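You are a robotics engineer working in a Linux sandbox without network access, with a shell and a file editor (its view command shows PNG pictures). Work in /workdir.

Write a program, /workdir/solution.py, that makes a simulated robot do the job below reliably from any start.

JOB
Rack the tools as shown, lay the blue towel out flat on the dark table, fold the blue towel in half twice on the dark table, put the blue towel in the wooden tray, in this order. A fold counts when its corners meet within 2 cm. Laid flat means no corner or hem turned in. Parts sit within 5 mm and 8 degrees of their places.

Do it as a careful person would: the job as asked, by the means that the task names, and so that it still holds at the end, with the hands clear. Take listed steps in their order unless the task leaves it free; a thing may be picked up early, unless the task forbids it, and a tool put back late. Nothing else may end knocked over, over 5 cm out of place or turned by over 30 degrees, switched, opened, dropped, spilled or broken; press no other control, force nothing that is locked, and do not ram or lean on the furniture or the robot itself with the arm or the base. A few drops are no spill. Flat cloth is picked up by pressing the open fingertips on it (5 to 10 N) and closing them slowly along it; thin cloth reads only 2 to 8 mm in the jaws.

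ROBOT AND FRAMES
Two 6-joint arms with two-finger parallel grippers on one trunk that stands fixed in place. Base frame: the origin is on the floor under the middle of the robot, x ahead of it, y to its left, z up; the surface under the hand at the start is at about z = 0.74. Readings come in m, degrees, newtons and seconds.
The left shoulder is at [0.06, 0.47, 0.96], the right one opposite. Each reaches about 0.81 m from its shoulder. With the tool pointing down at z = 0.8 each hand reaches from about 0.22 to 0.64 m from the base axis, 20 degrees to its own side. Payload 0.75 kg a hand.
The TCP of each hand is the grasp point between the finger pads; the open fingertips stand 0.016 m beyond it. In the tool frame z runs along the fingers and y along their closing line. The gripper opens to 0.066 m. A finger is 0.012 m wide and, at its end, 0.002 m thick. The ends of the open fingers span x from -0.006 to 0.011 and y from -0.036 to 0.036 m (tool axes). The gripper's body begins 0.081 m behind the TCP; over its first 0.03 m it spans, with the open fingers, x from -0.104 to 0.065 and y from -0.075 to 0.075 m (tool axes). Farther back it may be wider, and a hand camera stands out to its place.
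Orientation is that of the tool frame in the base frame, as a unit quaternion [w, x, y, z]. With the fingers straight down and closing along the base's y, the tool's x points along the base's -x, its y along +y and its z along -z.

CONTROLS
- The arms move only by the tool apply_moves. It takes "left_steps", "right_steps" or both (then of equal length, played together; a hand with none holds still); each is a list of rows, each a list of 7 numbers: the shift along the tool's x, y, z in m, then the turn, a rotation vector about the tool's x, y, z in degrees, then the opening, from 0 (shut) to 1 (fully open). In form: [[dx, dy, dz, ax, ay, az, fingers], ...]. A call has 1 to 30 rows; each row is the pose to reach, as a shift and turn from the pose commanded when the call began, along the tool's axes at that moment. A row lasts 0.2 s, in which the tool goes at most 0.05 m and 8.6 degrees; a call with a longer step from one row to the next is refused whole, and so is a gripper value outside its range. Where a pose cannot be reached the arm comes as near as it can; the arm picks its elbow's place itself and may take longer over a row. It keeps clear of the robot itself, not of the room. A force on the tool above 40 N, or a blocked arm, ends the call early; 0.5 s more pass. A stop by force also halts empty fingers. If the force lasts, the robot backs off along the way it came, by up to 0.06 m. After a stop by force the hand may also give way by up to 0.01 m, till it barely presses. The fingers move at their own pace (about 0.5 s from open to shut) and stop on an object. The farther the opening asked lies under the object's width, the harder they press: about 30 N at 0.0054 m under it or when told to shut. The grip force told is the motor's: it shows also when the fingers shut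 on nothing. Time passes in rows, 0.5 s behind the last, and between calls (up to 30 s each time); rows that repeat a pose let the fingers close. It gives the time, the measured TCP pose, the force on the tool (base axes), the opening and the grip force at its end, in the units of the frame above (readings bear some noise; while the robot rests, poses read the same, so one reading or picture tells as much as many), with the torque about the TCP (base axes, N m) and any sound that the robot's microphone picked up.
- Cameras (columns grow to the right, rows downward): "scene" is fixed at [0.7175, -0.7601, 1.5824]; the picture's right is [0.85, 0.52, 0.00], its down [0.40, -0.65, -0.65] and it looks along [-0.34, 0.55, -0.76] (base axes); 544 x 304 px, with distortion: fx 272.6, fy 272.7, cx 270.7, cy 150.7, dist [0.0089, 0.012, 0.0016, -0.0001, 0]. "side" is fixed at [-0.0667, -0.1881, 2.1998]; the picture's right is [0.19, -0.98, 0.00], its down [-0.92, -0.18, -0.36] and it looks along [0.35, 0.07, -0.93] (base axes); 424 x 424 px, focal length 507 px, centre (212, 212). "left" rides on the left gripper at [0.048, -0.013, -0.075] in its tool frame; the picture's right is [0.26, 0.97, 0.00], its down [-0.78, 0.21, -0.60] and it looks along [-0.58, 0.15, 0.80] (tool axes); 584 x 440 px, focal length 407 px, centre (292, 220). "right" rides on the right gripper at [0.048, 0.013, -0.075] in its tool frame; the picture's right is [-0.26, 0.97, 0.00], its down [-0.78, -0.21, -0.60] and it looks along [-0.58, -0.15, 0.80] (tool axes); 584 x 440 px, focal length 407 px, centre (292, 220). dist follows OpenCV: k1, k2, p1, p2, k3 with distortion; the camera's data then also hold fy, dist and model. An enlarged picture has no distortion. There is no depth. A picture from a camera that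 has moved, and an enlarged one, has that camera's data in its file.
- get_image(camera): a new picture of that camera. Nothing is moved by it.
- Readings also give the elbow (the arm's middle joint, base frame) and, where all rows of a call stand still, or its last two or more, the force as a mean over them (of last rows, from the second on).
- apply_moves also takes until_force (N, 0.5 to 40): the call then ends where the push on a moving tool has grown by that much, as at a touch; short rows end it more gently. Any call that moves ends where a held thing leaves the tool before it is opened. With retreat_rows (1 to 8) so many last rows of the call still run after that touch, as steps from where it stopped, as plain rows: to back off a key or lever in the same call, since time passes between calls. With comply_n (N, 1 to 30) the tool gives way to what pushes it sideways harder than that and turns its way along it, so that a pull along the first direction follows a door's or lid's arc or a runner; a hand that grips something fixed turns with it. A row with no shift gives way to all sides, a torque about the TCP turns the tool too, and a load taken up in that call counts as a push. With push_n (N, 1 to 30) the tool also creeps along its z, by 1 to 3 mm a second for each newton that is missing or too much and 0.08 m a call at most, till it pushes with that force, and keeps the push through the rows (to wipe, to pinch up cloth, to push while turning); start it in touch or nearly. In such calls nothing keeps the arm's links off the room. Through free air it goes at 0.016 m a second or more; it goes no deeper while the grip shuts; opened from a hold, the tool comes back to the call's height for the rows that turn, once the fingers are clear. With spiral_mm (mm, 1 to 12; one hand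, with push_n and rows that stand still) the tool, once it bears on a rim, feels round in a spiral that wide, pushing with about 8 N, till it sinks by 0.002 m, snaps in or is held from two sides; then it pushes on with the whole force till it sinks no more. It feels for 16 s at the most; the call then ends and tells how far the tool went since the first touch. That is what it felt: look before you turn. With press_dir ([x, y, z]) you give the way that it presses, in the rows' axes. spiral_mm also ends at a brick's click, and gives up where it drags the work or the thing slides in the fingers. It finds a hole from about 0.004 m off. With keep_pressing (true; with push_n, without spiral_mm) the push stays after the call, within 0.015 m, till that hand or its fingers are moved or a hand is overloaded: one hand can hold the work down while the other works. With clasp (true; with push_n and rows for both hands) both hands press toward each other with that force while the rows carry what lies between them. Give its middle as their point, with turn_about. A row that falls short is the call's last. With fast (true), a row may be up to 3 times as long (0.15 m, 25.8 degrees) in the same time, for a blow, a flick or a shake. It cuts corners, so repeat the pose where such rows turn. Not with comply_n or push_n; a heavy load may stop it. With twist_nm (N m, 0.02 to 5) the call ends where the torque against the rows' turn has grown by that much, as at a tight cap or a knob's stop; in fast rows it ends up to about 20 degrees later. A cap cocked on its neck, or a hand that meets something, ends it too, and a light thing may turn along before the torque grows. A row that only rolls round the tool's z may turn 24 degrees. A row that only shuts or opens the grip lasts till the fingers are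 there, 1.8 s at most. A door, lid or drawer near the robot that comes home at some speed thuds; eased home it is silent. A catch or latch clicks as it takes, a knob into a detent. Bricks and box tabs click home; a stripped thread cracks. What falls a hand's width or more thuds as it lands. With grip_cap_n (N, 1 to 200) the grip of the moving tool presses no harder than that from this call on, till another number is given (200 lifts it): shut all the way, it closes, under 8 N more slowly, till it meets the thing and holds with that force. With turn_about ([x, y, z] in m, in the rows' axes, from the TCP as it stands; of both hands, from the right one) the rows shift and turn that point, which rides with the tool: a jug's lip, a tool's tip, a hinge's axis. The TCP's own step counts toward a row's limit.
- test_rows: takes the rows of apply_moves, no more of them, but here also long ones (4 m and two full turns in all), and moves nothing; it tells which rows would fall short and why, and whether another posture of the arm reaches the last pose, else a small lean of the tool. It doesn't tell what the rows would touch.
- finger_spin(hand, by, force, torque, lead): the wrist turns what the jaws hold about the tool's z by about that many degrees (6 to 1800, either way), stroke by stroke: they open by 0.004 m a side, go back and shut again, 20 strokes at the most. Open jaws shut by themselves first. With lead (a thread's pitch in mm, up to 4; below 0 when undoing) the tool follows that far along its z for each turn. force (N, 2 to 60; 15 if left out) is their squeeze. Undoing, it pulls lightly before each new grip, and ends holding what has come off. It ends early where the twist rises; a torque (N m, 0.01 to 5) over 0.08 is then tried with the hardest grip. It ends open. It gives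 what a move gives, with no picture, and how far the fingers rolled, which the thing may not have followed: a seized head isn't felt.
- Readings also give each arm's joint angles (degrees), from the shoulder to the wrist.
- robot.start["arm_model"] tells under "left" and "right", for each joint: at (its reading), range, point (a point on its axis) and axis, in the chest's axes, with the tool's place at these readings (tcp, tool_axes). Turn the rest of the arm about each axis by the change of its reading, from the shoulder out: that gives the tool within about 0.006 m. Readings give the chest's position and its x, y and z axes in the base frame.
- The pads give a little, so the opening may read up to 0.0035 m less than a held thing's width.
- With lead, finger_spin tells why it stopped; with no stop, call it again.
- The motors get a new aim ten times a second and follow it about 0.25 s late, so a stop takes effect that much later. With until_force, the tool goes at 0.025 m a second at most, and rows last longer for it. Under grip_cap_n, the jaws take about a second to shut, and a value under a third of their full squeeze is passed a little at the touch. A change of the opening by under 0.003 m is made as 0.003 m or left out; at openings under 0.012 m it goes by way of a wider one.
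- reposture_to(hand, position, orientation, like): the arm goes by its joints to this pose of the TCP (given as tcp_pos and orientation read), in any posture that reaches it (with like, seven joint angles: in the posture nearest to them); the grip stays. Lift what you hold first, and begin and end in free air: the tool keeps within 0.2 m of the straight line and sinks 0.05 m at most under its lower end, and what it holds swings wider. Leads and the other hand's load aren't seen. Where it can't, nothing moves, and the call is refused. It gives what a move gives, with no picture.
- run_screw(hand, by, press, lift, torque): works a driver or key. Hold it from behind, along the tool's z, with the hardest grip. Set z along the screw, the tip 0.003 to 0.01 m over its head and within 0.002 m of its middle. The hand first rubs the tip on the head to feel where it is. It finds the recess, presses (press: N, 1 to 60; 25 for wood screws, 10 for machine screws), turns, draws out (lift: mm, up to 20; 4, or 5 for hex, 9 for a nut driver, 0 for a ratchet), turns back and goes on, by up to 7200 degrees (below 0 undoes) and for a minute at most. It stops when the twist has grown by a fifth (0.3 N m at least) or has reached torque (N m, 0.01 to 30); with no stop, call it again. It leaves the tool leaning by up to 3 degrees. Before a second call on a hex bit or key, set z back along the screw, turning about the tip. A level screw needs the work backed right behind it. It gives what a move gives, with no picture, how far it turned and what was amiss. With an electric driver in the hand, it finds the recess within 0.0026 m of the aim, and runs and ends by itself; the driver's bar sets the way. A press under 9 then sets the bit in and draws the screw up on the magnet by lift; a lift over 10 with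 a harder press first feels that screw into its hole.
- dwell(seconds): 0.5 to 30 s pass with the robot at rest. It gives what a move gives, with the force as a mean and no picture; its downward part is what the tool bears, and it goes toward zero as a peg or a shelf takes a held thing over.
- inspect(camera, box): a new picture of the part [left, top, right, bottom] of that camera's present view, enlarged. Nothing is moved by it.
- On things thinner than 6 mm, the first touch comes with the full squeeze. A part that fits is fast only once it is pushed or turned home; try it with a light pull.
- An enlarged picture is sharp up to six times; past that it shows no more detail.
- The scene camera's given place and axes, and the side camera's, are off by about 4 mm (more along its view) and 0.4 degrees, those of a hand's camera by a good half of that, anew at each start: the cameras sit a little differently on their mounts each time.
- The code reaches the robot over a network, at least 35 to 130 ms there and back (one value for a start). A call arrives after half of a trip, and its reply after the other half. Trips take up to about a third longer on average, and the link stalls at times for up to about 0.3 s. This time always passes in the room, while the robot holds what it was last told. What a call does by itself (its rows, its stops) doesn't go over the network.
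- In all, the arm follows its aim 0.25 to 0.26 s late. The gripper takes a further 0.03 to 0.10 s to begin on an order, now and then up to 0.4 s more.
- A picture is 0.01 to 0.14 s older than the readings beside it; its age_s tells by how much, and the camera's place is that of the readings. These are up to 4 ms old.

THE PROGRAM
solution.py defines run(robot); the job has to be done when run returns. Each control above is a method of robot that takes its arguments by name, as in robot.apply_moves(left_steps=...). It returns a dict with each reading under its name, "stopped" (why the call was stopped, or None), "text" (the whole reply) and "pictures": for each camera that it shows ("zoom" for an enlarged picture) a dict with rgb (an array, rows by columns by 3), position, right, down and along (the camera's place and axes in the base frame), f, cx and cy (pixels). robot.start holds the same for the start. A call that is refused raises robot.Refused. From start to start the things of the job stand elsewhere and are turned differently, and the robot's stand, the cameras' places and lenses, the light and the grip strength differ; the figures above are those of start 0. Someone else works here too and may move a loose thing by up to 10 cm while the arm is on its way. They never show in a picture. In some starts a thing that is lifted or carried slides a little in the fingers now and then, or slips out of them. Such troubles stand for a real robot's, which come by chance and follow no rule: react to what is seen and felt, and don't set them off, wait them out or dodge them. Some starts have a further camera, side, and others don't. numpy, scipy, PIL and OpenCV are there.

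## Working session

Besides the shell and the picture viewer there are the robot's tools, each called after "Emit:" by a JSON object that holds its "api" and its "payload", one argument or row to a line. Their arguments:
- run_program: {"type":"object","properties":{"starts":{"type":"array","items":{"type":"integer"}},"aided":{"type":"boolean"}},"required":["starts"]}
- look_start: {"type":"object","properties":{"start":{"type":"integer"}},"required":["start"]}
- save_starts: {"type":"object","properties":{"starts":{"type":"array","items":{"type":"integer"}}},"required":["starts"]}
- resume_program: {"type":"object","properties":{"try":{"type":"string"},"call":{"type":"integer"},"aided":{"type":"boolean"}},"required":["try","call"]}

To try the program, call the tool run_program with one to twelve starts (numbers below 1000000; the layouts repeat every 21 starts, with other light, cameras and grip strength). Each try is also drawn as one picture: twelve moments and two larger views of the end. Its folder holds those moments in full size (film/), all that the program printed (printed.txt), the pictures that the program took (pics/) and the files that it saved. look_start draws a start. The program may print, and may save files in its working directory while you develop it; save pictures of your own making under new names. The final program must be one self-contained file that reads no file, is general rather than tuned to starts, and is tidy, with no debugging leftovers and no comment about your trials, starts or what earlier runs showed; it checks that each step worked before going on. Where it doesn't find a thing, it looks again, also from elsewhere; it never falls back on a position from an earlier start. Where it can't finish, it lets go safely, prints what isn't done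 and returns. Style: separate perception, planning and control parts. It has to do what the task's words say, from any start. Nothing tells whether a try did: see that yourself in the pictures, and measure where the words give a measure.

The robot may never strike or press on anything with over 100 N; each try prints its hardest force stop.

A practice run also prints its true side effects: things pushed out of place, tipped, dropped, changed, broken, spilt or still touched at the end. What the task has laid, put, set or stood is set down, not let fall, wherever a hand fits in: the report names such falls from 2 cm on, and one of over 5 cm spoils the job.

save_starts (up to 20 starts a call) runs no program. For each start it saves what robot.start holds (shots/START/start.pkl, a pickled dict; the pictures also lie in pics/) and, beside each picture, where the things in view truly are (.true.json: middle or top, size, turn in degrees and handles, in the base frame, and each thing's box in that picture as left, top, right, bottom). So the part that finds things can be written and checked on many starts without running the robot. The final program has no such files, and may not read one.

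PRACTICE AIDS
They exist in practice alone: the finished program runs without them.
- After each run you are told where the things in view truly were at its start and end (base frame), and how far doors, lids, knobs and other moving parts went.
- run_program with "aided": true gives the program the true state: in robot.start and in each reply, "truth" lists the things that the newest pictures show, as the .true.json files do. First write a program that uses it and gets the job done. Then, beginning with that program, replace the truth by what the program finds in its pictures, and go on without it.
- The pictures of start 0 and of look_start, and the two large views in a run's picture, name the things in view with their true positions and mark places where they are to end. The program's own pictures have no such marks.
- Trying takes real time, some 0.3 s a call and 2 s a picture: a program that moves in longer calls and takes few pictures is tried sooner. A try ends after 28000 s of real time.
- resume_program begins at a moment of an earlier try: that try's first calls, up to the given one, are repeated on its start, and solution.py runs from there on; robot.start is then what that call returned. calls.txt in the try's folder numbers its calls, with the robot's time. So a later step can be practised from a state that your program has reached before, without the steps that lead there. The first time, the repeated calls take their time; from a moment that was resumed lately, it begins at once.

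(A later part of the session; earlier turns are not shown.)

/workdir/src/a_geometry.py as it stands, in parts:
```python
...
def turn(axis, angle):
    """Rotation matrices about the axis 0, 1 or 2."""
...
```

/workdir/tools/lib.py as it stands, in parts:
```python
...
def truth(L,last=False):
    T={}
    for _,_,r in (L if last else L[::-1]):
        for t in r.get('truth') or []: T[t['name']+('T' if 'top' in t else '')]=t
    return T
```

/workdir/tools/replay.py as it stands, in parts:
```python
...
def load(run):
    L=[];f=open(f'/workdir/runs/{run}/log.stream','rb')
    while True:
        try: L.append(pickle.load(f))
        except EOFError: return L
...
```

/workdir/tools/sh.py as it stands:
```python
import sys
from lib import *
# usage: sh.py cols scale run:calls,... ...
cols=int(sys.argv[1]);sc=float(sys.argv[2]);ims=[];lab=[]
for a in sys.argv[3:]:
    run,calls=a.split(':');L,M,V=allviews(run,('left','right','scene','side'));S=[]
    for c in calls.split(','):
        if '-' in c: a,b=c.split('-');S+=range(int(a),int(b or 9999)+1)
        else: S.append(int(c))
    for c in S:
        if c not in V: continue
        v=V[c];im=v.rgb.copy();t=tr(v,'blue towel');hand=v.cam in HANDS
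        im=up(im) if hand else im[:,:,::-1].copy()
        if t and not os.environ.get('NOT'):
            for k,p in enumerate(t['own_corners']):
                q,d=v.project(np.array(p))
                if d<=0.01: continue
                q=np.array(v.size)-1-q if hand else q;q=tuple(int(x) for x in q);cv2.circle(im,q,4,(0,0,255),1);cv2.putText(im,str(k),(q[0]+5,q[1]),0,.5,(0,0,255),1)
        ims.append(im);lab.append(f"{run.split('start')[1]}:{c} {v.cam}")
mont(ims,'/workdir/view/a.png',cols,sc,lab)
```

View /workdir/view/a.png

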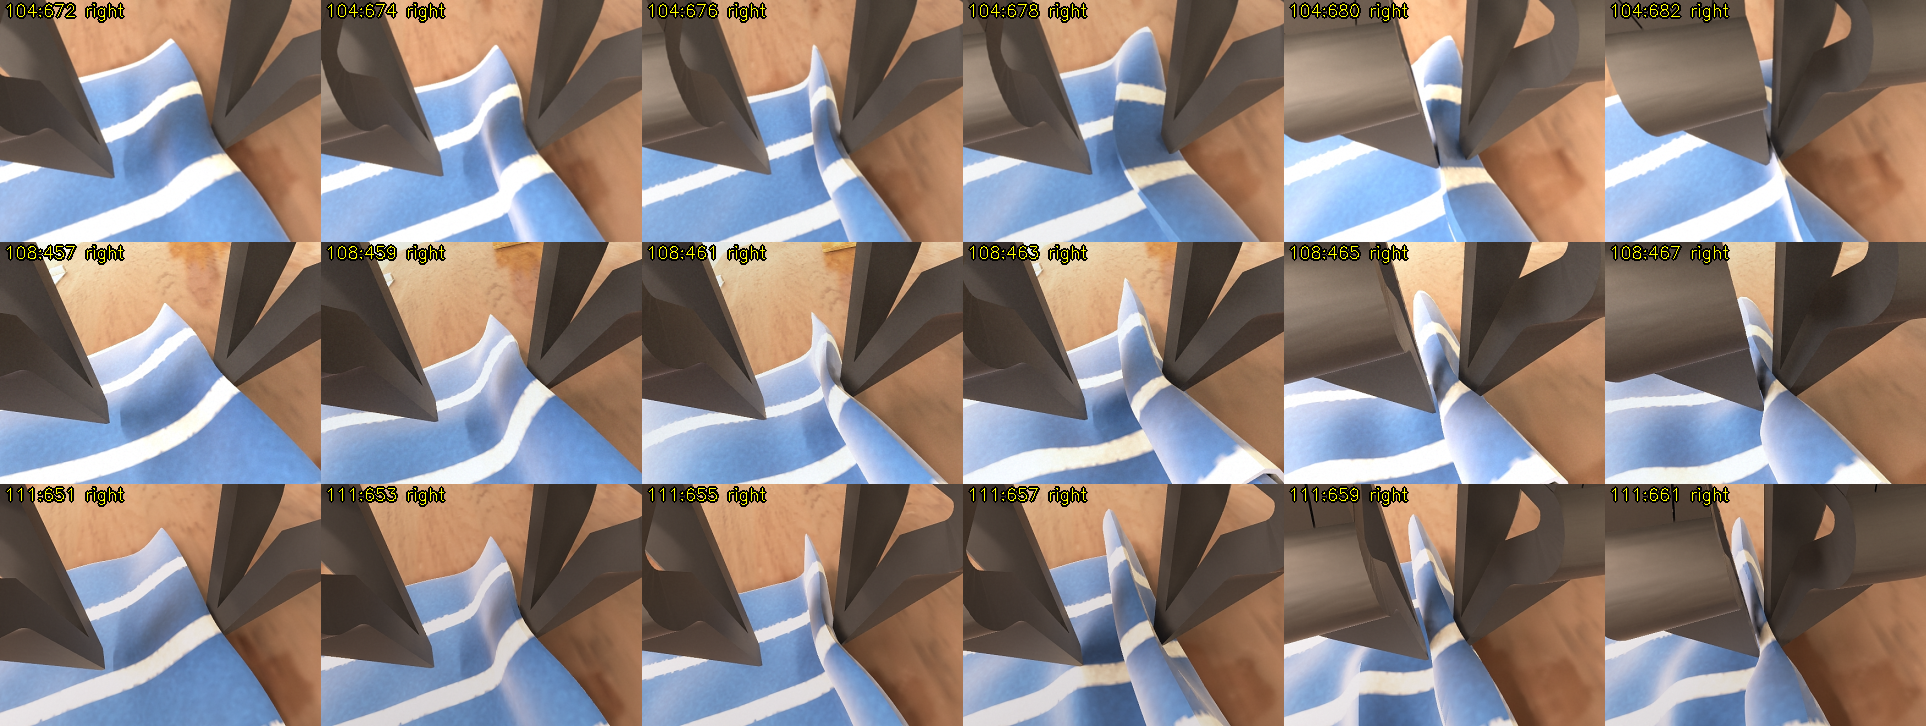

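```bash
cd /workdir; for s in 101 103 107 105 110; do echo "== $s"; awk '/\] edge (left|right)/{p=1} p{print} /STAGE/{p=0}' runs/068_start$s/o.txt | grep -v MAP | cut -c1-230 | head -32; done
```

```text
== 101
[574 838s] edge left [0.4272 0.0014] [0.2818 0.0028] [ 0.032  -0.0003] [9, 39] [-1, -1]
[578 843s] surface -0.0034076024659330795
[584 851s] pressed [ 0.0034 -0.0053 -0.0015] left pos [422.9  -1.7 759.6] lag [-1.   2.4  3. ] F [-4.4  6.2  4.5] w 0.0563 1.0
[585 859s] pinched left 0.0/12
[591 867s] pressed [ 0.0043 -0.0058 -0.0012] left pos [423.9  -2.3 759.9] lag [1.  0.4 3. ] F [-3.5  4.7  7.8] w 0.0557 1.2
[592 870s]    ! {'left hand out of reach, approached as far as the arm can': "row 10 (row 10: the arm would meet the robot's body; short by 0.0 m and 0.0 degrees)"}
[592 870s] pinched left 0.6/2
[598 877s]    ! {'left hand out of reach, approached as far as the arm can': "row 2 (row 2: the arm would meet the robot's body; short by 0.0 m and 0.0 degrees)"}
[598 877s] pressed [ 0.0009 -0.     -0.0014] left pos [420.4   3.5 759.6] lag [0. 0. 0.] F [-4.   5.9  2.6] w 0.056 0.1
[599 879s]    ! {'left hand out of reach, approached as far as the arm can': "row 1 (row 1: the arm would meet the robot's body; short by 0.0 m and 0.0 degrees)"}
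[600 883s] pinched left 3.8/13
[604 888s]   miss [-0.4  1.   0.3] [-0.3  0.1  0.3] F [-2. -4.  2.] 
[607 892s] ridge left 3.8/14 right 5.1/18 [ 313 -151  741] [ 318 -153  741] [325 169 741] [323 164 744] open 0.45 D01 5 D23 6 D03 315 D12 322 max 322
[611 901s] hung [ 230 -177  813] [ 219 -166  804] [ 218 -166  800] [ 213 -169  807] open 0.08
[615 911s] down [ 340 -158  743] [ 285 -147  741] [ 281 -145  742] [ 286 -149  743] open 0.25 [array([453., -27.]), array([ 450., -141.])]
[628 940s] STAGE 3 3 [0.1989 0.1473] misfit 0.0120 D01 56 D23 7 D03 55 D12 5 max 60
== 103
[580 902s] edge right [ 0.4257 -0.0703] [ 0.2878 -0.0687] [ 0.04   -0.0006] [36, 3] [-1, -1]
[584 906s] surface -0.0024148583287605385
[590 915s] pressed [ 0.0031  0.003  -0.002 ] right pos [422.3 -69.3 758.4] lag [-1.1 -2.8  3. ] F [-4.4 -4.9  6.6] w 0.0562 1.1
[591 918s] pinched right 2.1/26
[595 924s]   miss [ 0.5  1.5 -1.1] [ 0.2 -0.   0.1] F [0. 1. 2.] 
[598 927s] ridge left 9.3/15 right 2.3/16 [327  94 743] [325  87 741] [ 329 -239  741] [ 307 -216  741] open 0.45 D01 8 D23 32 D03 311 D12 326 max 333
[602 936s] hung [223 -29 790] [ 224 -165  751] [ 207 -127  757] [217 -35 799] open 0.12
[606 945s] down [282 -19 741] [ 251 -187  744] [ 246 -130  741] [288 -21 743] open 0.31 [array([451., -29.]), array([ 451., -141.])]
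[616 965s] STAGE 3 0 [0.2281 0.2037] misfit 0.0728 D01 172 D23 118 D03 6 D12 57 max 172
== 107
[515 682s] edge right [ 0.4272 -0.0894] [ 0.2858 -0.0896] [0.04   0.0001] [33, 0] [-12, 0]
[519 687s] surface -0.0025663502944649474
[525 695s] pressed [ 0.0006  0.0013 -0.0028] right pos [418.8 -90.1 757.2] lag [-1.8 -0.4  3. ] F [-2.2 -1.5  8.7] w 0.0563 0.7
[526 699s] pinched right 3.1/13
[530 704s]   miss [ 0.1 -2.5  2.5] [-0.7 -0.3  0. ] F [-1.  1.  2.] 
[533 706s] ridge left 0.0/10 right 2.9/12 [ 330 -259  741] [ 327 -254  748] [342  74 747] [342  78 746] open 0.45 D01 9 D23 4 D03 337 D12 328 max 337
[535 709s]   miss [-1.2  1.1  1. ] [ 0.5  0.2 -0.2] F [-2.  7.  3.] 
[538 713s] ridge left 2.3/12 right 2.9/13 [ 328 -255  741] [ 325 -251  748] [341  73 746] [343  78 746] open 0.45 D01 9 D23 5 D03 333 D12 324 max 333
[540 716s]   miss [0.9 0.3 0.4] [ 0.2 -0.   0.3] F [-2.  9.  2.] 
[543 719s] ridge left 2.5/13 right 2.9/13 [ 328 -254  741] [ 325 -250  749] [337  69 746] [344  78 747] open 0.45 D01 9 D23 11 D03 332 D12 319 max 332
[546 723s]    ! {'left hand out of reach, approached as far as the arm can': 'row 5 (row 5: the arm would meet the other arm; short by 0.017 m and 0.0 degrees)'}
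[554 734s] STAGE 2 0 [0.3398 0.1476] misfit 0.0392 D01 8 D23 11 D03 333 D12 320 max 333
== 105
[462 604s] edge right [ 0.4273 -0.0935] [ 0.2788 -0.0933] [ 0.04   -0.0001] [30, 0] [-12, 0]
[466 608s] surface -0.0035418046466551
[472 616s] pressed [ 0.0009  0.0037 -0.001 ] right pos [419.3 -91.9 759. ] lag [-3.3 -3.6  3. ] F [-4.8 -5.1  8.6] w 0.0563 1.0
[474 620s] pinched right 4.9/15
[478 626s]   miss [-0.4 -1.2  1.9] [-0.5  0.1  0.2] F [-0.  3.  1.] 
[481 629s] ridge left 4.9/33 right 4.9/14 [312  55 746] [316  51 741] [ 302 -239  741] [ 302 -238  743] open 0.44 D01 8 D23 2 D03 293 D12 290 max 294
[485 637s] hung [230  -8 808] [230 -22 805] [218 -16 801] [217 -14 809] open 0.06
[489 644s] down [303   4 741] [295  -9 744] [293  -5 745] [295  -4 746] open 0.25 [array([450., -32.]), array([ 448., -140.])]
[500 672s] STAGE 3 0 [0.2013 0.1549] misfit 0.0197 D01 15 D23 2 D03 12 D12 4 max 15
[728 1065s] edge right [ 0.4257 -0.0892] [ 0.2818 -0.0881] [ 0.04   -0.0003] [33, 0] [0, 0]
[732 1069s] surface -0.0034027077033481623
[738 1077s] pressed [ 0.001   0.0019 -0.0014] right pos [417.8 -89.2 758.6] lag [-1.7  0.5  3. ] F [-1.6 -2.   9.6] w 0.056 0.8
[739 1081s] pinched right 2.9/33
[743 1086s]   miss [1.3 1.1 0. ] [-0.1  0.   0.2] F [-0.  3.  2.] 
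[746 1090s] ridge left 5.2/15 right 3.5/17 [ 294 -226  742] [ 301 -218  755] [316  64 744] [318  65 741] open 0.43 D01 17 D23 4 D03 292 D12 283 max 292
[750 1098s] hung [233  -5 805] [217  -3 817] [256  -2 814] [251 -14 808] open 0.07
[754 1107s] down [305  11 742] [312   7 757] [353   4 741] [306   4 741] open 0.23 [array([451., -35.]), array([ 452., -137.])]
[765 1134s] STAGE 3 3 [0.2011 0.1425] misfit 0.0101 D01 18 D23 47 D03 7 D12 45 max 50
== 110
[397 517s] edge right [ 0.4263 -0.0295] [ 0.2816 -0.0301] [0.04   0.0002] [33, 3] [0, 0]
[401 522s] surface -0.0025514963654209577
[407 530s] pressed [ 0.0029  0.0028 -0.0019] right pos [422.7 -28.8 758.5] lag [-1.7 -1.2  3. ] F [-4.7 -5.5  6.2] w 0.0562 0.8
[408 533s] pinched right 2.7/29
[412 539s]   miss [ 1.4 -0.3 -0.5] [-0.2  0.  -0.1] F [-1.  1.  2.] 
[415 542s] ridge left 4.6/14 right 3.0/15 [306 117 743] [308 114 741] [ 297 -175  741] [ 295 -172  742] open 0.43 D01 4 D23 4 D03 289 D12 289 max 292
[419 550s] hung [229   0 808] [224 -11 805] [221  -7 799] [221  -4 807] open 0.07
[423 559s] down [381 -58 741] [304  -1 741] [301   4 742] [308   8 742] open 0.22 [array([447., -35.]), array([ 454., -143.])]
[434 583s] STAGE 3 0 [0.2022 0.1486] misfit 0.0140 D01 97 D23 7 D03 101 D12 6 max 103
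```

```bash
cd /workdir; grep -n "TRAY_INSIDE\|\"tray\"" src/c_things.py; for s in 102 108 111; do grep -E "\] tray|STAGE 4" runs/068_start$s/o.txt | cut -c1-200; done; cd tools; python3 - <<'EOF'
from lib import *
for s in (102,108,111):
    L,V=load('068_start%d'%s);T=truth(L);t=T['wooden tray'];w=T['blue towel']
    R=turn(2,t['yaw']);print(s,t['centre'],t['yaw'],t['size']);print(((np.array(w['own_corners'])-t['centre'])@R*1e3).round(),((np.array(w['centre'])-t['centre'])@R*1e3).round(),w.get('size'),{k:v for k,v in w.items() if k not in('own_corners','centre','size','box')})
EOF
```

```text
95:TRAY_INSIDE = np.array([0.238, 0.188])
112:    "tray": Shape(np.vstack([frame((0.125, 0.100), 0.030, 0.008), frame((0.119, 0.094), 0.030, 0.008)]),
[511 719s] tray est-true [-2.3  2.8  0. ] tilt 0.0/0
[534 747s] tray 0.0022 [ 446 -103  759] [ 439 -114  747] [ 455 -112  747] [ 457 -125  759] open 0.07 D01 18 D23 18 D03 25 D12 16 max 25
[537 753s] tray [ 459 -249  755] [ 451 -245  753] [ 459 -246  749] [ 456 -253  747] open 0.25 D01 9 D23 8 D03 9 D12 9 max 11
[546 766s] tray est-true [-2.2  2.9  0. ] tilt 0.0/0
[546 766s] STAGE 4 4 [0.1905 0.1425] misfit 0.0195 D01 9 D23 8 D03 9 D12 8 max 12
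[449 622s] tray est-true [ 4.1 -2.8  0. ] tilt 0.0/0
[471 648s] tray 0.005 [316 -18 767] [323 -40 776] [311  -2 773] [320 -13 771] open 0.07 D01 25 D23 14 D03 8 D12 40 max 40
[474 654s] tray [ 305 -179  747] [ 308 -205  747] [ 303 -181  750] [ 306 -182  749] open 0.23 D01 26 D23 3 D03 4 D12 25 max 26
[481 665s] tray est-true [ 4.1 -2.8  0. ] tilt 0.0/0
[481 665s] STAGE 4 4 [0.1905 0.1408] misfit 0.0070 D01 26 D23 3 D03 4 D12 25 max 26
[643 982s] tray est-true [-2.  -1.2  0. ] tilt 0.0/0
[665 1009s] tray 0.0042 [331 -53 777] [339 -53 771] [338 -65 770] [347 -69 770] open 0.06 D01 10 D23 10 D03 24 D12 12 max 24
[668 1015s] tray [ 329 -225  770] [ 329 -225  768] [ 326 -225  767] [ 339 -233  758] open 0.22 D01 2 D23 18 D03 18 D12 3 max 18
[679 1032s] tray est-true [-1.9 -1.   0. ] tilt 0.0/0
[679 1032s] STAGE 4 4 [0.1897 0.1403] misfit 0.0050 D01 3 D23 18 D03 17 D12 3 max 18
102 [0.39, -0.36, 0.755] -90.0 [0.25, 0.2, 0.03]
[[ 55. 272. -14.]
 [-28. 343. -14.]
 [ 13. 336.  11.]
 [ 98. 138. -14.]] [  8. 242.   5.] None {'name': 'blue towel', 'corners': [[0.522, -0.35, 0.743], [0.528, -0.458, 0.741], [0.708, -0.402, 0.761], [0.733, -0.332, 0.741]], 'top_z': 0.804, 'lies_open': 0.25}
108 [0.368, -0.265, 0.755] -91.0 [0.25, 0.2, 0.03]
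[[ 89. 301. -14.]
 [ 58. 395. -14.]
 [ -5. 371.  -6.]
 [ 56. 190. -14.]] [ 12. 293.   5.] None {'name': 'blue towel', 'corners': [[0.557, -0.324, 0.741], [0.738, -0.346, 0.753], [0.739, -0.266, 0.749], [0.574, -0.218, 0.745]], 'top_z': 0.804, 'lies_open': 0.2}
111 [0.381, -0.311, 0.755] -94.0 [0.25, 0.2, 0.03]
[[ 35. 275. -13.]
 [-12. 373. -14.]
 [-36. 347.   1.]
 [ 11. 157. -14.]] [-37. 263.   6.] None {'name': 'blue towel', 'corners': [[0.537, -0.333, 0.741], [0.733, -0.346, 0.753], [0.754, -0.321, 0.758], [0.563, -0.233, 0.742]], 'top_z': 0.808, 'lies_open': 0.2}
```

```bash
cd /workdir; cat src/g_planning.py | sed -n 1,174p
```

```text
# ======================================================================================
# Planning: free space, postures and routes
# ======================================================================================

class Solid:
    """An upright block with rounded edges; with no half sizes it is a cylinder."""

    def __init__(self, centre, top, half=(0.0, 0.0), yaw=0.0, radius=0.0):
        self.centre, self.top, self.half = np.array(centre[:2], float), top, np.array(half)
        self.axes, self.radius = turn(2, yaw)[:2, :2], radius

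    def rim(self):
        return self.centre + (square_rim(9) * 2.0 * self.half) @ self.axes.T

    def ground_distance(self, points):
        return box_distance((points[..., :2] - self.centre) @ self.axes, self.half) - self.radius

    def distance(self, points):
        aside, above = self.ground_distance(points), points[..., 2] - self.top
        return np.hypot(np.maximum(aside, 0.0), np.maximum(above, 0.0)) + np.minimum(np.maximum(aside, above), 0.0)


class Room:
    """The things that the arms have to keep clear of, by name."""

    def __init__(self):
        self.solids = {"base plate": [Solid((0.0, 0.0), 0.835, (0.185, 0.61))]}
        self.wall_y = 0.65

    def distance(self, points, ignore=()):
        nearest = self.wall_y - points[..., 1]
        for name, solids in self.solids.items():
            for solid in solids if name not in ignore else ():
                nearest = np.minimum(nearest, solid.distance(points))
        return nearest

    def crowding(self, centre, half, margin, over=TABLE_Z):
        """A cost for rectangles on the table: 1 for each thing above that height that they just touch, 0 beyond the margin."""
        cost = np.zeros(len(centre))
        for name, solids in self.solids.items():
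            gaps = [np.full(len(centre), margin)]
            for solid in solids if name != "base plate" else ():
                if solid.top > over:
                    gaps.append(box_distance(solid.rim() - centre[:, None], half).min(-1) - solid.radius)
            cost += (1.0 - np.min(gaps, 0) / margin) ** 2
        return cost


SAG = 0.015  # how far under its path a travelling hand may hang

Choice = namedtuple("Choice", "index posture cost")


class Planner:
    """Chooses postures and routes for one arm. Postures are true joint angles, paths are arrays of them."""

    FINGERS = 2 * len(FINGER_BALLS)

    def __init__(self, arm, other_arm, room):
        self.arm, self.model, self.other_arm, self.room = arm, arm.model, other_arm, room
        self.load = np.zeros((0, 4))

    def clearance(self, q, opening=None, ignore=(), touch_table=False, other=None, sag=0.0, loaded=True):
        """The least gap between the arm, with its load, and anything else, if it passes over the things lower by the sag.

        The other arm counts at its present posture, at the one given, or with other=False not at all.
        """
        centres, radii = self.model.balls(q, self.arm.grip if opening is None else opening)
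        above_table = centres[..., 2] - radii - TABLE_Z
        gaps = np.minimum(self.room.distance(centres - sag * UP, ignore) - radii, 1.0)
        first = self.FINGERS if touch_table else 0
        gaps = np.minimum(gaps.min(-1), above_table[..., first:].min(-1))
        if loaded and len(self.load):
            tool = self.model.forward(q)
            load = tool.p[..., None, :] + self.load[:, :3] @ np.swapaxes(tool.R, -1, -2)
            gaps = np.minimum(gaps, (self.room.distance(load - sag * UP, ignore) - self.load[:, 3]).min(-1))
        if other is not False:
            gaps = np.minimum(gaps, self.gap_to_other(q, self.other_arm.joints if other is None else other))
        return gaps

    def gap_to_other(self, q, other):
        centres, radii = self.model.balls(q, self.arm.grip)
        theirs, their_radii = self.other_arm.model.balls(other, self.other_arm.grip)
        squares = (centres ** 2).sum(-1)[..., None] + (theirs ** 2).sum(-1)[..., None, :] - 2.0 * centres @ np.swapaxes(theirs, -1, -2)
        return (np.sqrt(np.abs(squares)) - radii[:, None] - their_radii).min((-1, -2)) - 0.012

    def usable(self, poses):
        """Postures for the poses, and their ease; a nearly straight wrist counts as uneasy."""
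        q = self.model.inverse(poses)
        return q, np.minimum(self.model.ease(q), np.abs(q[..., 4]) - 10.0)

    def ranked(self, poses, cost, gap=0.03, most=1, **how):
        """The cheapest of the poses that the arm reaches with room to spare."""
        q, ease = self.usable(poses)
        cost = cost + 0.1 * np.maximum(12.0 - ease, 0.0)
        order, free = np.array([i for i in np.argsort(cost) if ease[i] > 0 and cost[i] < np.inf], int), []
        for part in np.array_split(order, len(order) // 60 + 1):
            if len(free) < most:
                free += list(part[self.clearance(q[part], **how) >= gap])
        return [Choice(i, q[i], cost[i]) for i in free[:most]]

    def choose(self, poses, cost, gap=0.03, **how):
        return next(iter(self.ranked(poses, cost, gap, **how)), None)

    def is_smooth(self, path):
        ease = self.model.ease(path)
        return ease.min() > min(ease[0], 0.0) - 3.0 and np.abs(np.diff(path, axis=0)).max() < 20.0

    def route(self, goal, gap=0.03, **how):
        """A path to the goal posture: straight if that is free, else over the things or round by the shoulder."""
        start = self.arm.command
        a, b = self.model.forward(start).p, self.model.forward(goal).p
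        t = np.linspace(0.0, 1.0, 2 * PATH_POINTS)
        ends = np.minimum(self.clearance(np.array([start, goal]), sag=SAG, **how), gap) - 0.004
        best = None
        for height, inward in ((0.0, 0.0), (0.95, 0.0), (1.02, 0.0), (1.10, 0.0), (1.02, 0.1), (1.10, 0.15), (1.2, 0.1)):
            up_a, up_b = (at_height(p, max(p[2], height)) for p in (a, b))
            middle = (up_a + up_b) / 2
            corners = np.array([a, up_a, middle + inward * at_height(unit((self.model.shoulder - middle)[:2]), 0.0), up_b, b])
            along = np.append(0.0, np.cumsum(length(np.diff(corners, axis=0)) + 1e-5))
            points = np.stack([np.interp(t * along[-1], along, c) for c in corners.T], -1)
            turning = np.clip((t * along[-1] - 0.6 * along[1]) / (0.4 * along[3] + 0.6 * (along[4] - along[1])), 0.0, 1.0)
            path = self.model.glide(start, goal, points, turning)
            if not self.is_smooth(path):
                path = np.linspace(start, goal, len(t))
            needed = np.minimum(gap - 0.004, np.minimum(ends[0] + 0.25 * length(points - a), ends[1] + 0.25 * length(points - b)))
            spare = (self.clearance(path, sag=SAG, **how) - needed).min()
            if spare >= 0:
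                return path
            if best is None or spare > best[0]:
                best = spare, path
        if best is None or best[0] < -0.6 * gap:
            raise Trouble("the %s arm finds no free way" % self.arm.hand)
        return best[1]

    def sight_gap(self, target, sights, ignore):
        """By how much the lines from the target in these directions miss the things and the other arm."""
        points = target + np.arange(0.035, 0.25, 0.02)[:, None, None] * sights
        centres, radii = self.other_arm.model.balls(self.other_arm.joints, self.other_arm.width)
        return np.minimum(self.room.distance(points, ignore), (length(points[..., None, :] - centres) - radii).min(-1)).min(0)

    def viewpoint(self, target, distance, pitch=15.0, yaw=None, avoid=(), subject=None, other=None):
        """A posture that shows the target about so; None if out of reach.

        Sights near those to avoid cost more, and if the things to be seen are named, so do sights that others block.
        """
        heading = self.model.heading(target)
        yaws, pitches, distances = options(heading + np.arange(-120, 121, 15), np.arange(-5, 71, 5), np.array([0.85, 1.0, 1.2, 1.5, 1.9]) * distance)
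        poses = self.model.looking_at(target, yaws, pitches, distances)
        cost = np.abs(pitches - pitch) / 12 + np.abs(distances / distance - 1.0) * 3 + np.abs(wrap(yaws - (heading if yaw is None else yaw))) / 90
        sights = unit(poses.p + poses.R @ self.model.mount.p - target)
        for place in avoid:
            cost += 6.0 * np.maximum(1.0 - length(sights - unit(place - target)) / 0.45, 0.0)
        if subject is not None:
            cost += (np.maximum(0.025 - self.sight_gap(target, sights, subject), 0.0) / 0.008) ** 2
        found = self.choose(poses, cost, gap=0.04, opening=MAX_OPENING, other=other)
        return None if found is None else found[1]


def choose_together(planners, choices, gap=0.012):
    """One of its choices for each hand: the cheapest that keep the arms apart. None if there are none."""
    if not all(choices.values()):
        return None
    if len(choices) == 1:
        return {hand: ranking[0] for hand, ranking in choices.items()}
    pairs = sorted(product(choices["left"], choices["right"]), key=lambda pair: pair[0].cost + pair[1].cost)
    for first in range(0, len(pairs), 100):
        part = pairs[first:first + 100]
        apart = planners["left"].gap_to_other(*(np.array([choice.posture for choice in side]) for side in zip(*part))) >= gap
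        if apart.any():
            return dict(zip(HANDS, part[np.argmax(apart)]))
    return None
```

```bash
cd /workdir/tools; rm -f ../view/a.png; python3 sh.py 4 0.8 068_start111:665,668,672-679 068_start102:534,537,540-546
```

```text
(no output)
```

View /workdir/view/a.png

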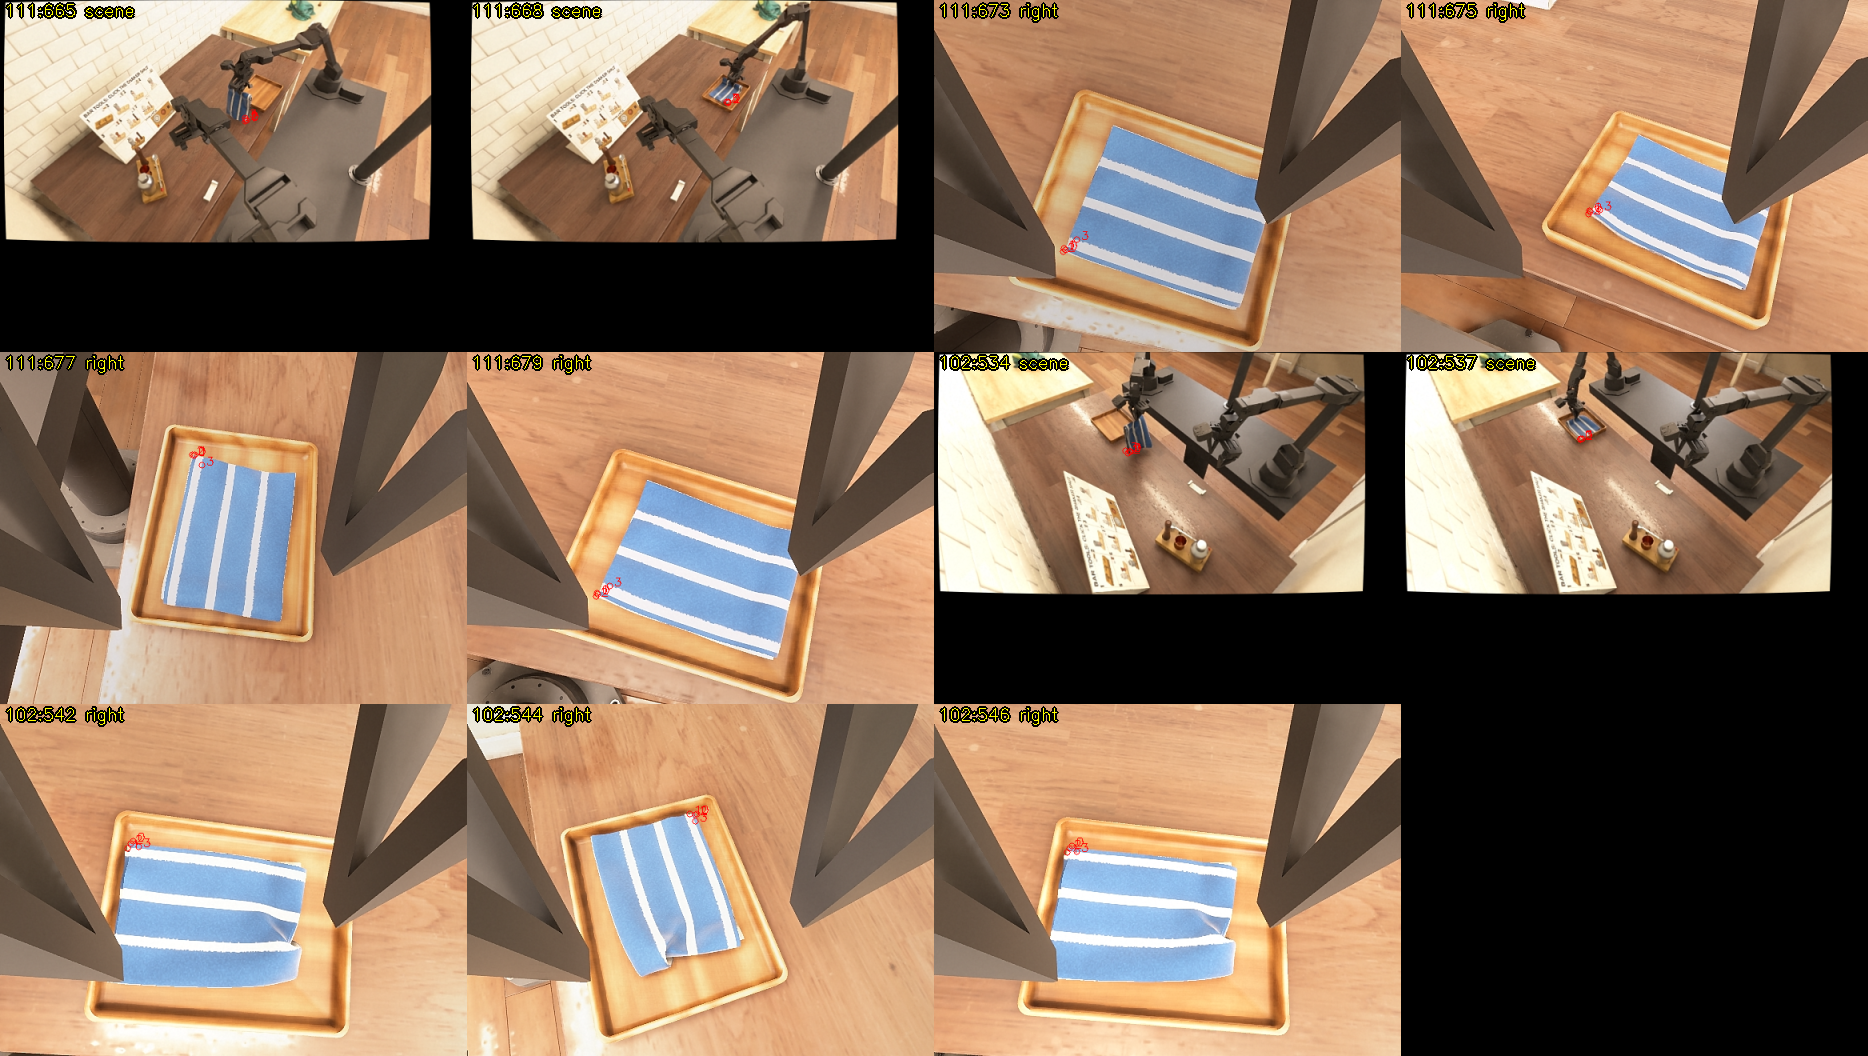

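```bash
cd /workdir; for s in 104 106 109 111 102 100; do echo "== $s"; awk '/STAGE 2 0/&&!d{p=1} p{print} /MAP/&&p{p=0;d=1}' runs/068_start$s/o.txt | sed 's/np.float64//g; s/array//g' | grep -v STAGE | cut -c1-330 | head -12; done
```

```text
== 104
[457 619s] hems [((0.3783212499578452), [(([0.2888, 0.1958]), (0.2301026678704391)), (([ 0.2943, -0.1825]), (0.3600971493605462))]), ((0.38005063932687155), [(([ 0.4337, -0.1834]), (0.41212370172210533)), (([0.4307, 0.1966]), (0.4333113278567584))])]
[462 628s] pressed [ 0.0018 -0.0018  0.0015] left pos [326.4 168.7 759.5] lag [-3.3  3.   2.9] F [-3.6  4.  11.6] w 0.0563 0.6
[462 628s] pressed [0.0003 0.0013 0.0002] right pos [ 328.9 -154.   758.2] lag [0.1 0.5 3. ] F [-1.4 -2.  12. ] w 0.0563 1.1
[463 631s] pinched left 6.7/21 right 5.3/24
[469 638s] hung 0.6000000000000001 [603 187 973] [605 183 958] [ 596 -169  964] [ 595 -170  965] open 0.15
[471 643s] edge [250 189 757] [252 186 741] [ 243 -171  747] [ 242 -172  748] open 0.4 [([245., 167., 764.]), ([ 246., -155.,  764.])]
[485 672s] MAP 2 share 0.204 misfit 0.0372 un 17.68 [0.1833 0.1494] [(1.5), (1.1), (1.2), (3.8), (1.7)] [429 -75 741] [443 -73 741] [440 -66 745] [435 -75 741] open 0.2
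== 106
[472 646s] hems [((0.3738548384651788), [(([0.4302, 0.2066]), (0.30792407117924797)), (([ 0.4288, -0.1673]), (0.3080463072122547))]), ((0.3768682974712895), [(([0.2891, 0.2074]), (0.23177577715636477)), (([ 0.2908, -0.1695]), (0.3316906336577621))])]
[477 656s] pressed [ 0.0023 -0.0039  0.0004] left pos [326.7 177.6 758.4] lag [-1.1  2.6  2.9] F [-2.5  3.  10.9] w 0.0562 1.0
[477 656s] pressed [0.0022 0.0031 0.0006] right pos [ 328.  -140.1  758.6] lag [-3.7 -2.1  2.9] F [-3.3 -4.6 10.6] w 0.0558 1.4
[479 660s] pinched left 9.7/12 right 7.6/16
[485 667s] hung 0.5 [476 203 982] [483 202 968] [ 486 -153  968] [ 486 -149  970] open 0.15
[487 672s] edge [203 201 759] [210 199 745] [ 216 -154  743] [ 216 -149  746] open 0.33 [([226., 176., 764.]), ([ 224., -136.,  764.])]
[504 705s] MAP 3 share 0.160 misfit 0.0250 un 18.67 [0.1729 0.1209] [(2.1), (1.4), (2.2), (2.0), (1.6)] [439 -57 742] [436 -49 741] [436 -38 743] [417 -42 745] open 0.18
== 109
[455 631s] hems [((0.37565318182021085), [(([ 0.4289, -0.1318]), (0.36371147349071614)), (([0.4289, 0.2439]), (0.49367386697509513))]), ((0.37511892844834965), [(([ 0.2918, -0.1316]), (0.3504321468195679)), (([0.2887, 0.2435]), (0.3514072159596852))])]
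[460 641s] pressed [ 0.0018 -0.001   0.0003] left pos [326.3 217.3 758.3] lag [-4.5  3.   2.9] F [-4.1  3.6 13.3] w 0.0563 1.1
[460 641s] pressed [ 0.0005  0.0001 -0.001 ] right pos [ 327.1 -104.8  757. ] lag [-0.8 -1.3  3. ] F [-1.8 -3.  10.2] w 0.0558 0.2
[462 644s] pinched left 6.0/24 right 3.7/23
[468 652s] hung 0.6000000000000001 [ 592 -131  974] [ 591 -121  960] [582 237 967] [579 233 969] open 0.16
[470 657s] edge [ 240 -135  757] [ 237 -126  742] [236 242 743] [227 237 748] open 0.34 [([244., 219., 763.]), ([ 243., -110.,  761.])]
[484 681s] MAP 2 share 0.191 misfit 0.0543 un 17.98 [0.185 0.141] [(0.4), (0.7), (0.5), (2.9), (8.3)] [424 -21 744] [422   8 752] [403 -17 741] [400 -30 743] open 0.21
== 111
[427 590s] hems [((0.3773992289244102), [(([0.4309, 0.2374]), (0.4258843830898552)), (([ 0.4144, -0.1396]), (0.8061339655923043))]), ((0.37920248130434553), [(([0.2926, 0.2417]), (0.3261982926194891)), (([ 0.2868, -0.1374]), (0.32755166542944564))])]
[432 600s] pressed [ 0.0012 -0.0012  0.0002] left pos [328.4 213.6 758.2] lag [-0.1  0.8  3. ] F [-1.2  2.1 14. ] w 0.0564 1.0
[432 600s] pressed [0.0016 0.0038 0.0003] right pos [ 323.1 -106.9  758.3] lag [-3.6 -3.   2.9] F [-3.5 -4.9 10.2] w 0.0561 0.7
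[433 603s] pinched left 5.7/19 right 3.0/27
[439 610s] hung 0.6000000000000001 [596 234 979] [597 226 965] [ 578 -137  957] [ 583 -117  967] open 0.19
[441 616s] edge [240 238 758] [239 232 743] [ 214 -139  752] [ 227 -125  752] open 0.38 [([241., 213., 763.]), ([ 243., -114.,  762.])]
[455 639s] MAP 2 share 0.162 misfit 0.0280 un 18.62 [0.1485 0.1464] [(4.4), (1.5), (3.0), (1.2), (2.0), (3.5)] [374 -41 741] [460  -4 741] [440 -34 755] [422  -8 770] open 0.17
== 102
[397 531s] hems [((0.3713276306828286), [(([ 0.4334, -0.1952]), (0.3560248416827052)), (([0.4304, 0.1762]), (0.36727527251986797))]), ((0.3761745440810108), [(([0.2956, 0.1776]), (0.2777564941167762)), (([ 0.2942, -0.1985]), (0.36548366924368975))])]
[402 541s] pressed [-0.0005  0.0007  0.0007] left pos [328.7 150.2 758.7] lag [-3.2  1.6  3. ] F [-3.2  3.6 10.7] w 0.0559 0.1
[402 541s] pressed [-0.0004 -0.0002  0.0004] right pos [ 329.  -172.6  758.4] lag [-1.4 -1.3  3. ] F [-1.9 -2.3 12.2] w 0.0561 0.6
[403 544s] pinched left 2.6/14 right 2.6/14
[409 552s] hung 0.6000000000000001 [ 604 -198  975] [ 623 -195  766] [623 171 763] [587 159 969] open 0.15
[410 557s]    ! {'right hand out of reach, approached as far as the arm can': "row 20 (row 20: the arm would meet the robot's body; short by 0.008 m and 2.0 degrees)"}
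[411 557s] edge [ 259 -196  760] [ 475 -193  754] [472 178 741] [239 162 754] open 0.87 [([248., 151., 765.]), ([ 254., -171.,  769.])]
[416 563s] far left [0.4655 0.1815] [ 258 -197  759] [ 474 -193  754] [472 178 741] [234 160 696] open 0.86
[426 577s] far right [ 0.4745 -0.189 ] [ 240 -197  702] [ 475 -193  753] [473 177 741] [232 161 697] open 0.87
[433 587s] pulled {'left': ((0.08200000000000007), (-0.0022499999999998667)), 'right': ((0.07300000000000006), (-0.010249999999999867))} [ 273 -202  741] [ 547 -194  752] [551 170 741] [281 170 754] open 1.0
[442 602s] MAP 3 share 0.988 misfit 0.0106 un 0.68 [0.3795 0.2805] [(0.4), (0.3), (0.7)] [ 273 -202  741] [ 542 -199  756] [548 174 741] [280 170 754] open 1.0
== 100
[570 704s] hems [((0.3750558854623949), [(([ 0.4323, -0.2866]), (0.30079067128626824)), (([0.4314, 0.0885]), (0.48786500949901623))]), ((0.37733297273480787), [(([0.2898, 0.0888]), (0.30562328352332957)), (([ 0.2924, -0.2885]), (0.3154997914909357))])]
[575 713s] pressed [ 0.0007 -0.0018  0.0012] left pos [325.5  60.6 759.2] lag [-1.2  0.3  3. ] F [-1.2  1.5  9.6] w 0.0559 0.1
[575 713s] pressed [ 0.0016  0.0002 -0.0001] right pos [ 328.6 -261.5  757.9] lag [-3.  -3.7  2.9] F [-4.4 -4.2 13.8] w 0.0563 1.7
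[577 717s] pinched left 2.8/14 right 8.2/12
[583 725s] hung 0.56 [562  91 973] [513  13 781] [ 561 -269  968] [ 555 -264  970] open 0.19
[585 729s] edge [249  91 754] [452   6 741] [ 253 -276  747] [ 246 -272  750] open 0.51 [([245.,  67., 760.]), ([ 247., -260.,  765.])]
[590 736s] far left [0.4445 0.    ] [252  83 692] [451   5 741] [ 252 -277  746] [ 244 -273  749] open 0.51
[611 768s] MAP 4 share 0.473 misfit 0.0913 un 11.71 [0.3702 0.2134] [(0.3), (0.3), (0.4), (6.5), (10.2)] [250  88 694] [451   7 741] [ 266 -274  741] [ 230 -267  708] open 0.51
```

```bash
cd /workdir/tools; rm -f ../view/a.png; NOT=1 python3 sh.py 5 0.62 068_start107:526-543 068_start103:591-598 068_start110:408-415 068_start105:474-481
```

```text
(no output)
```

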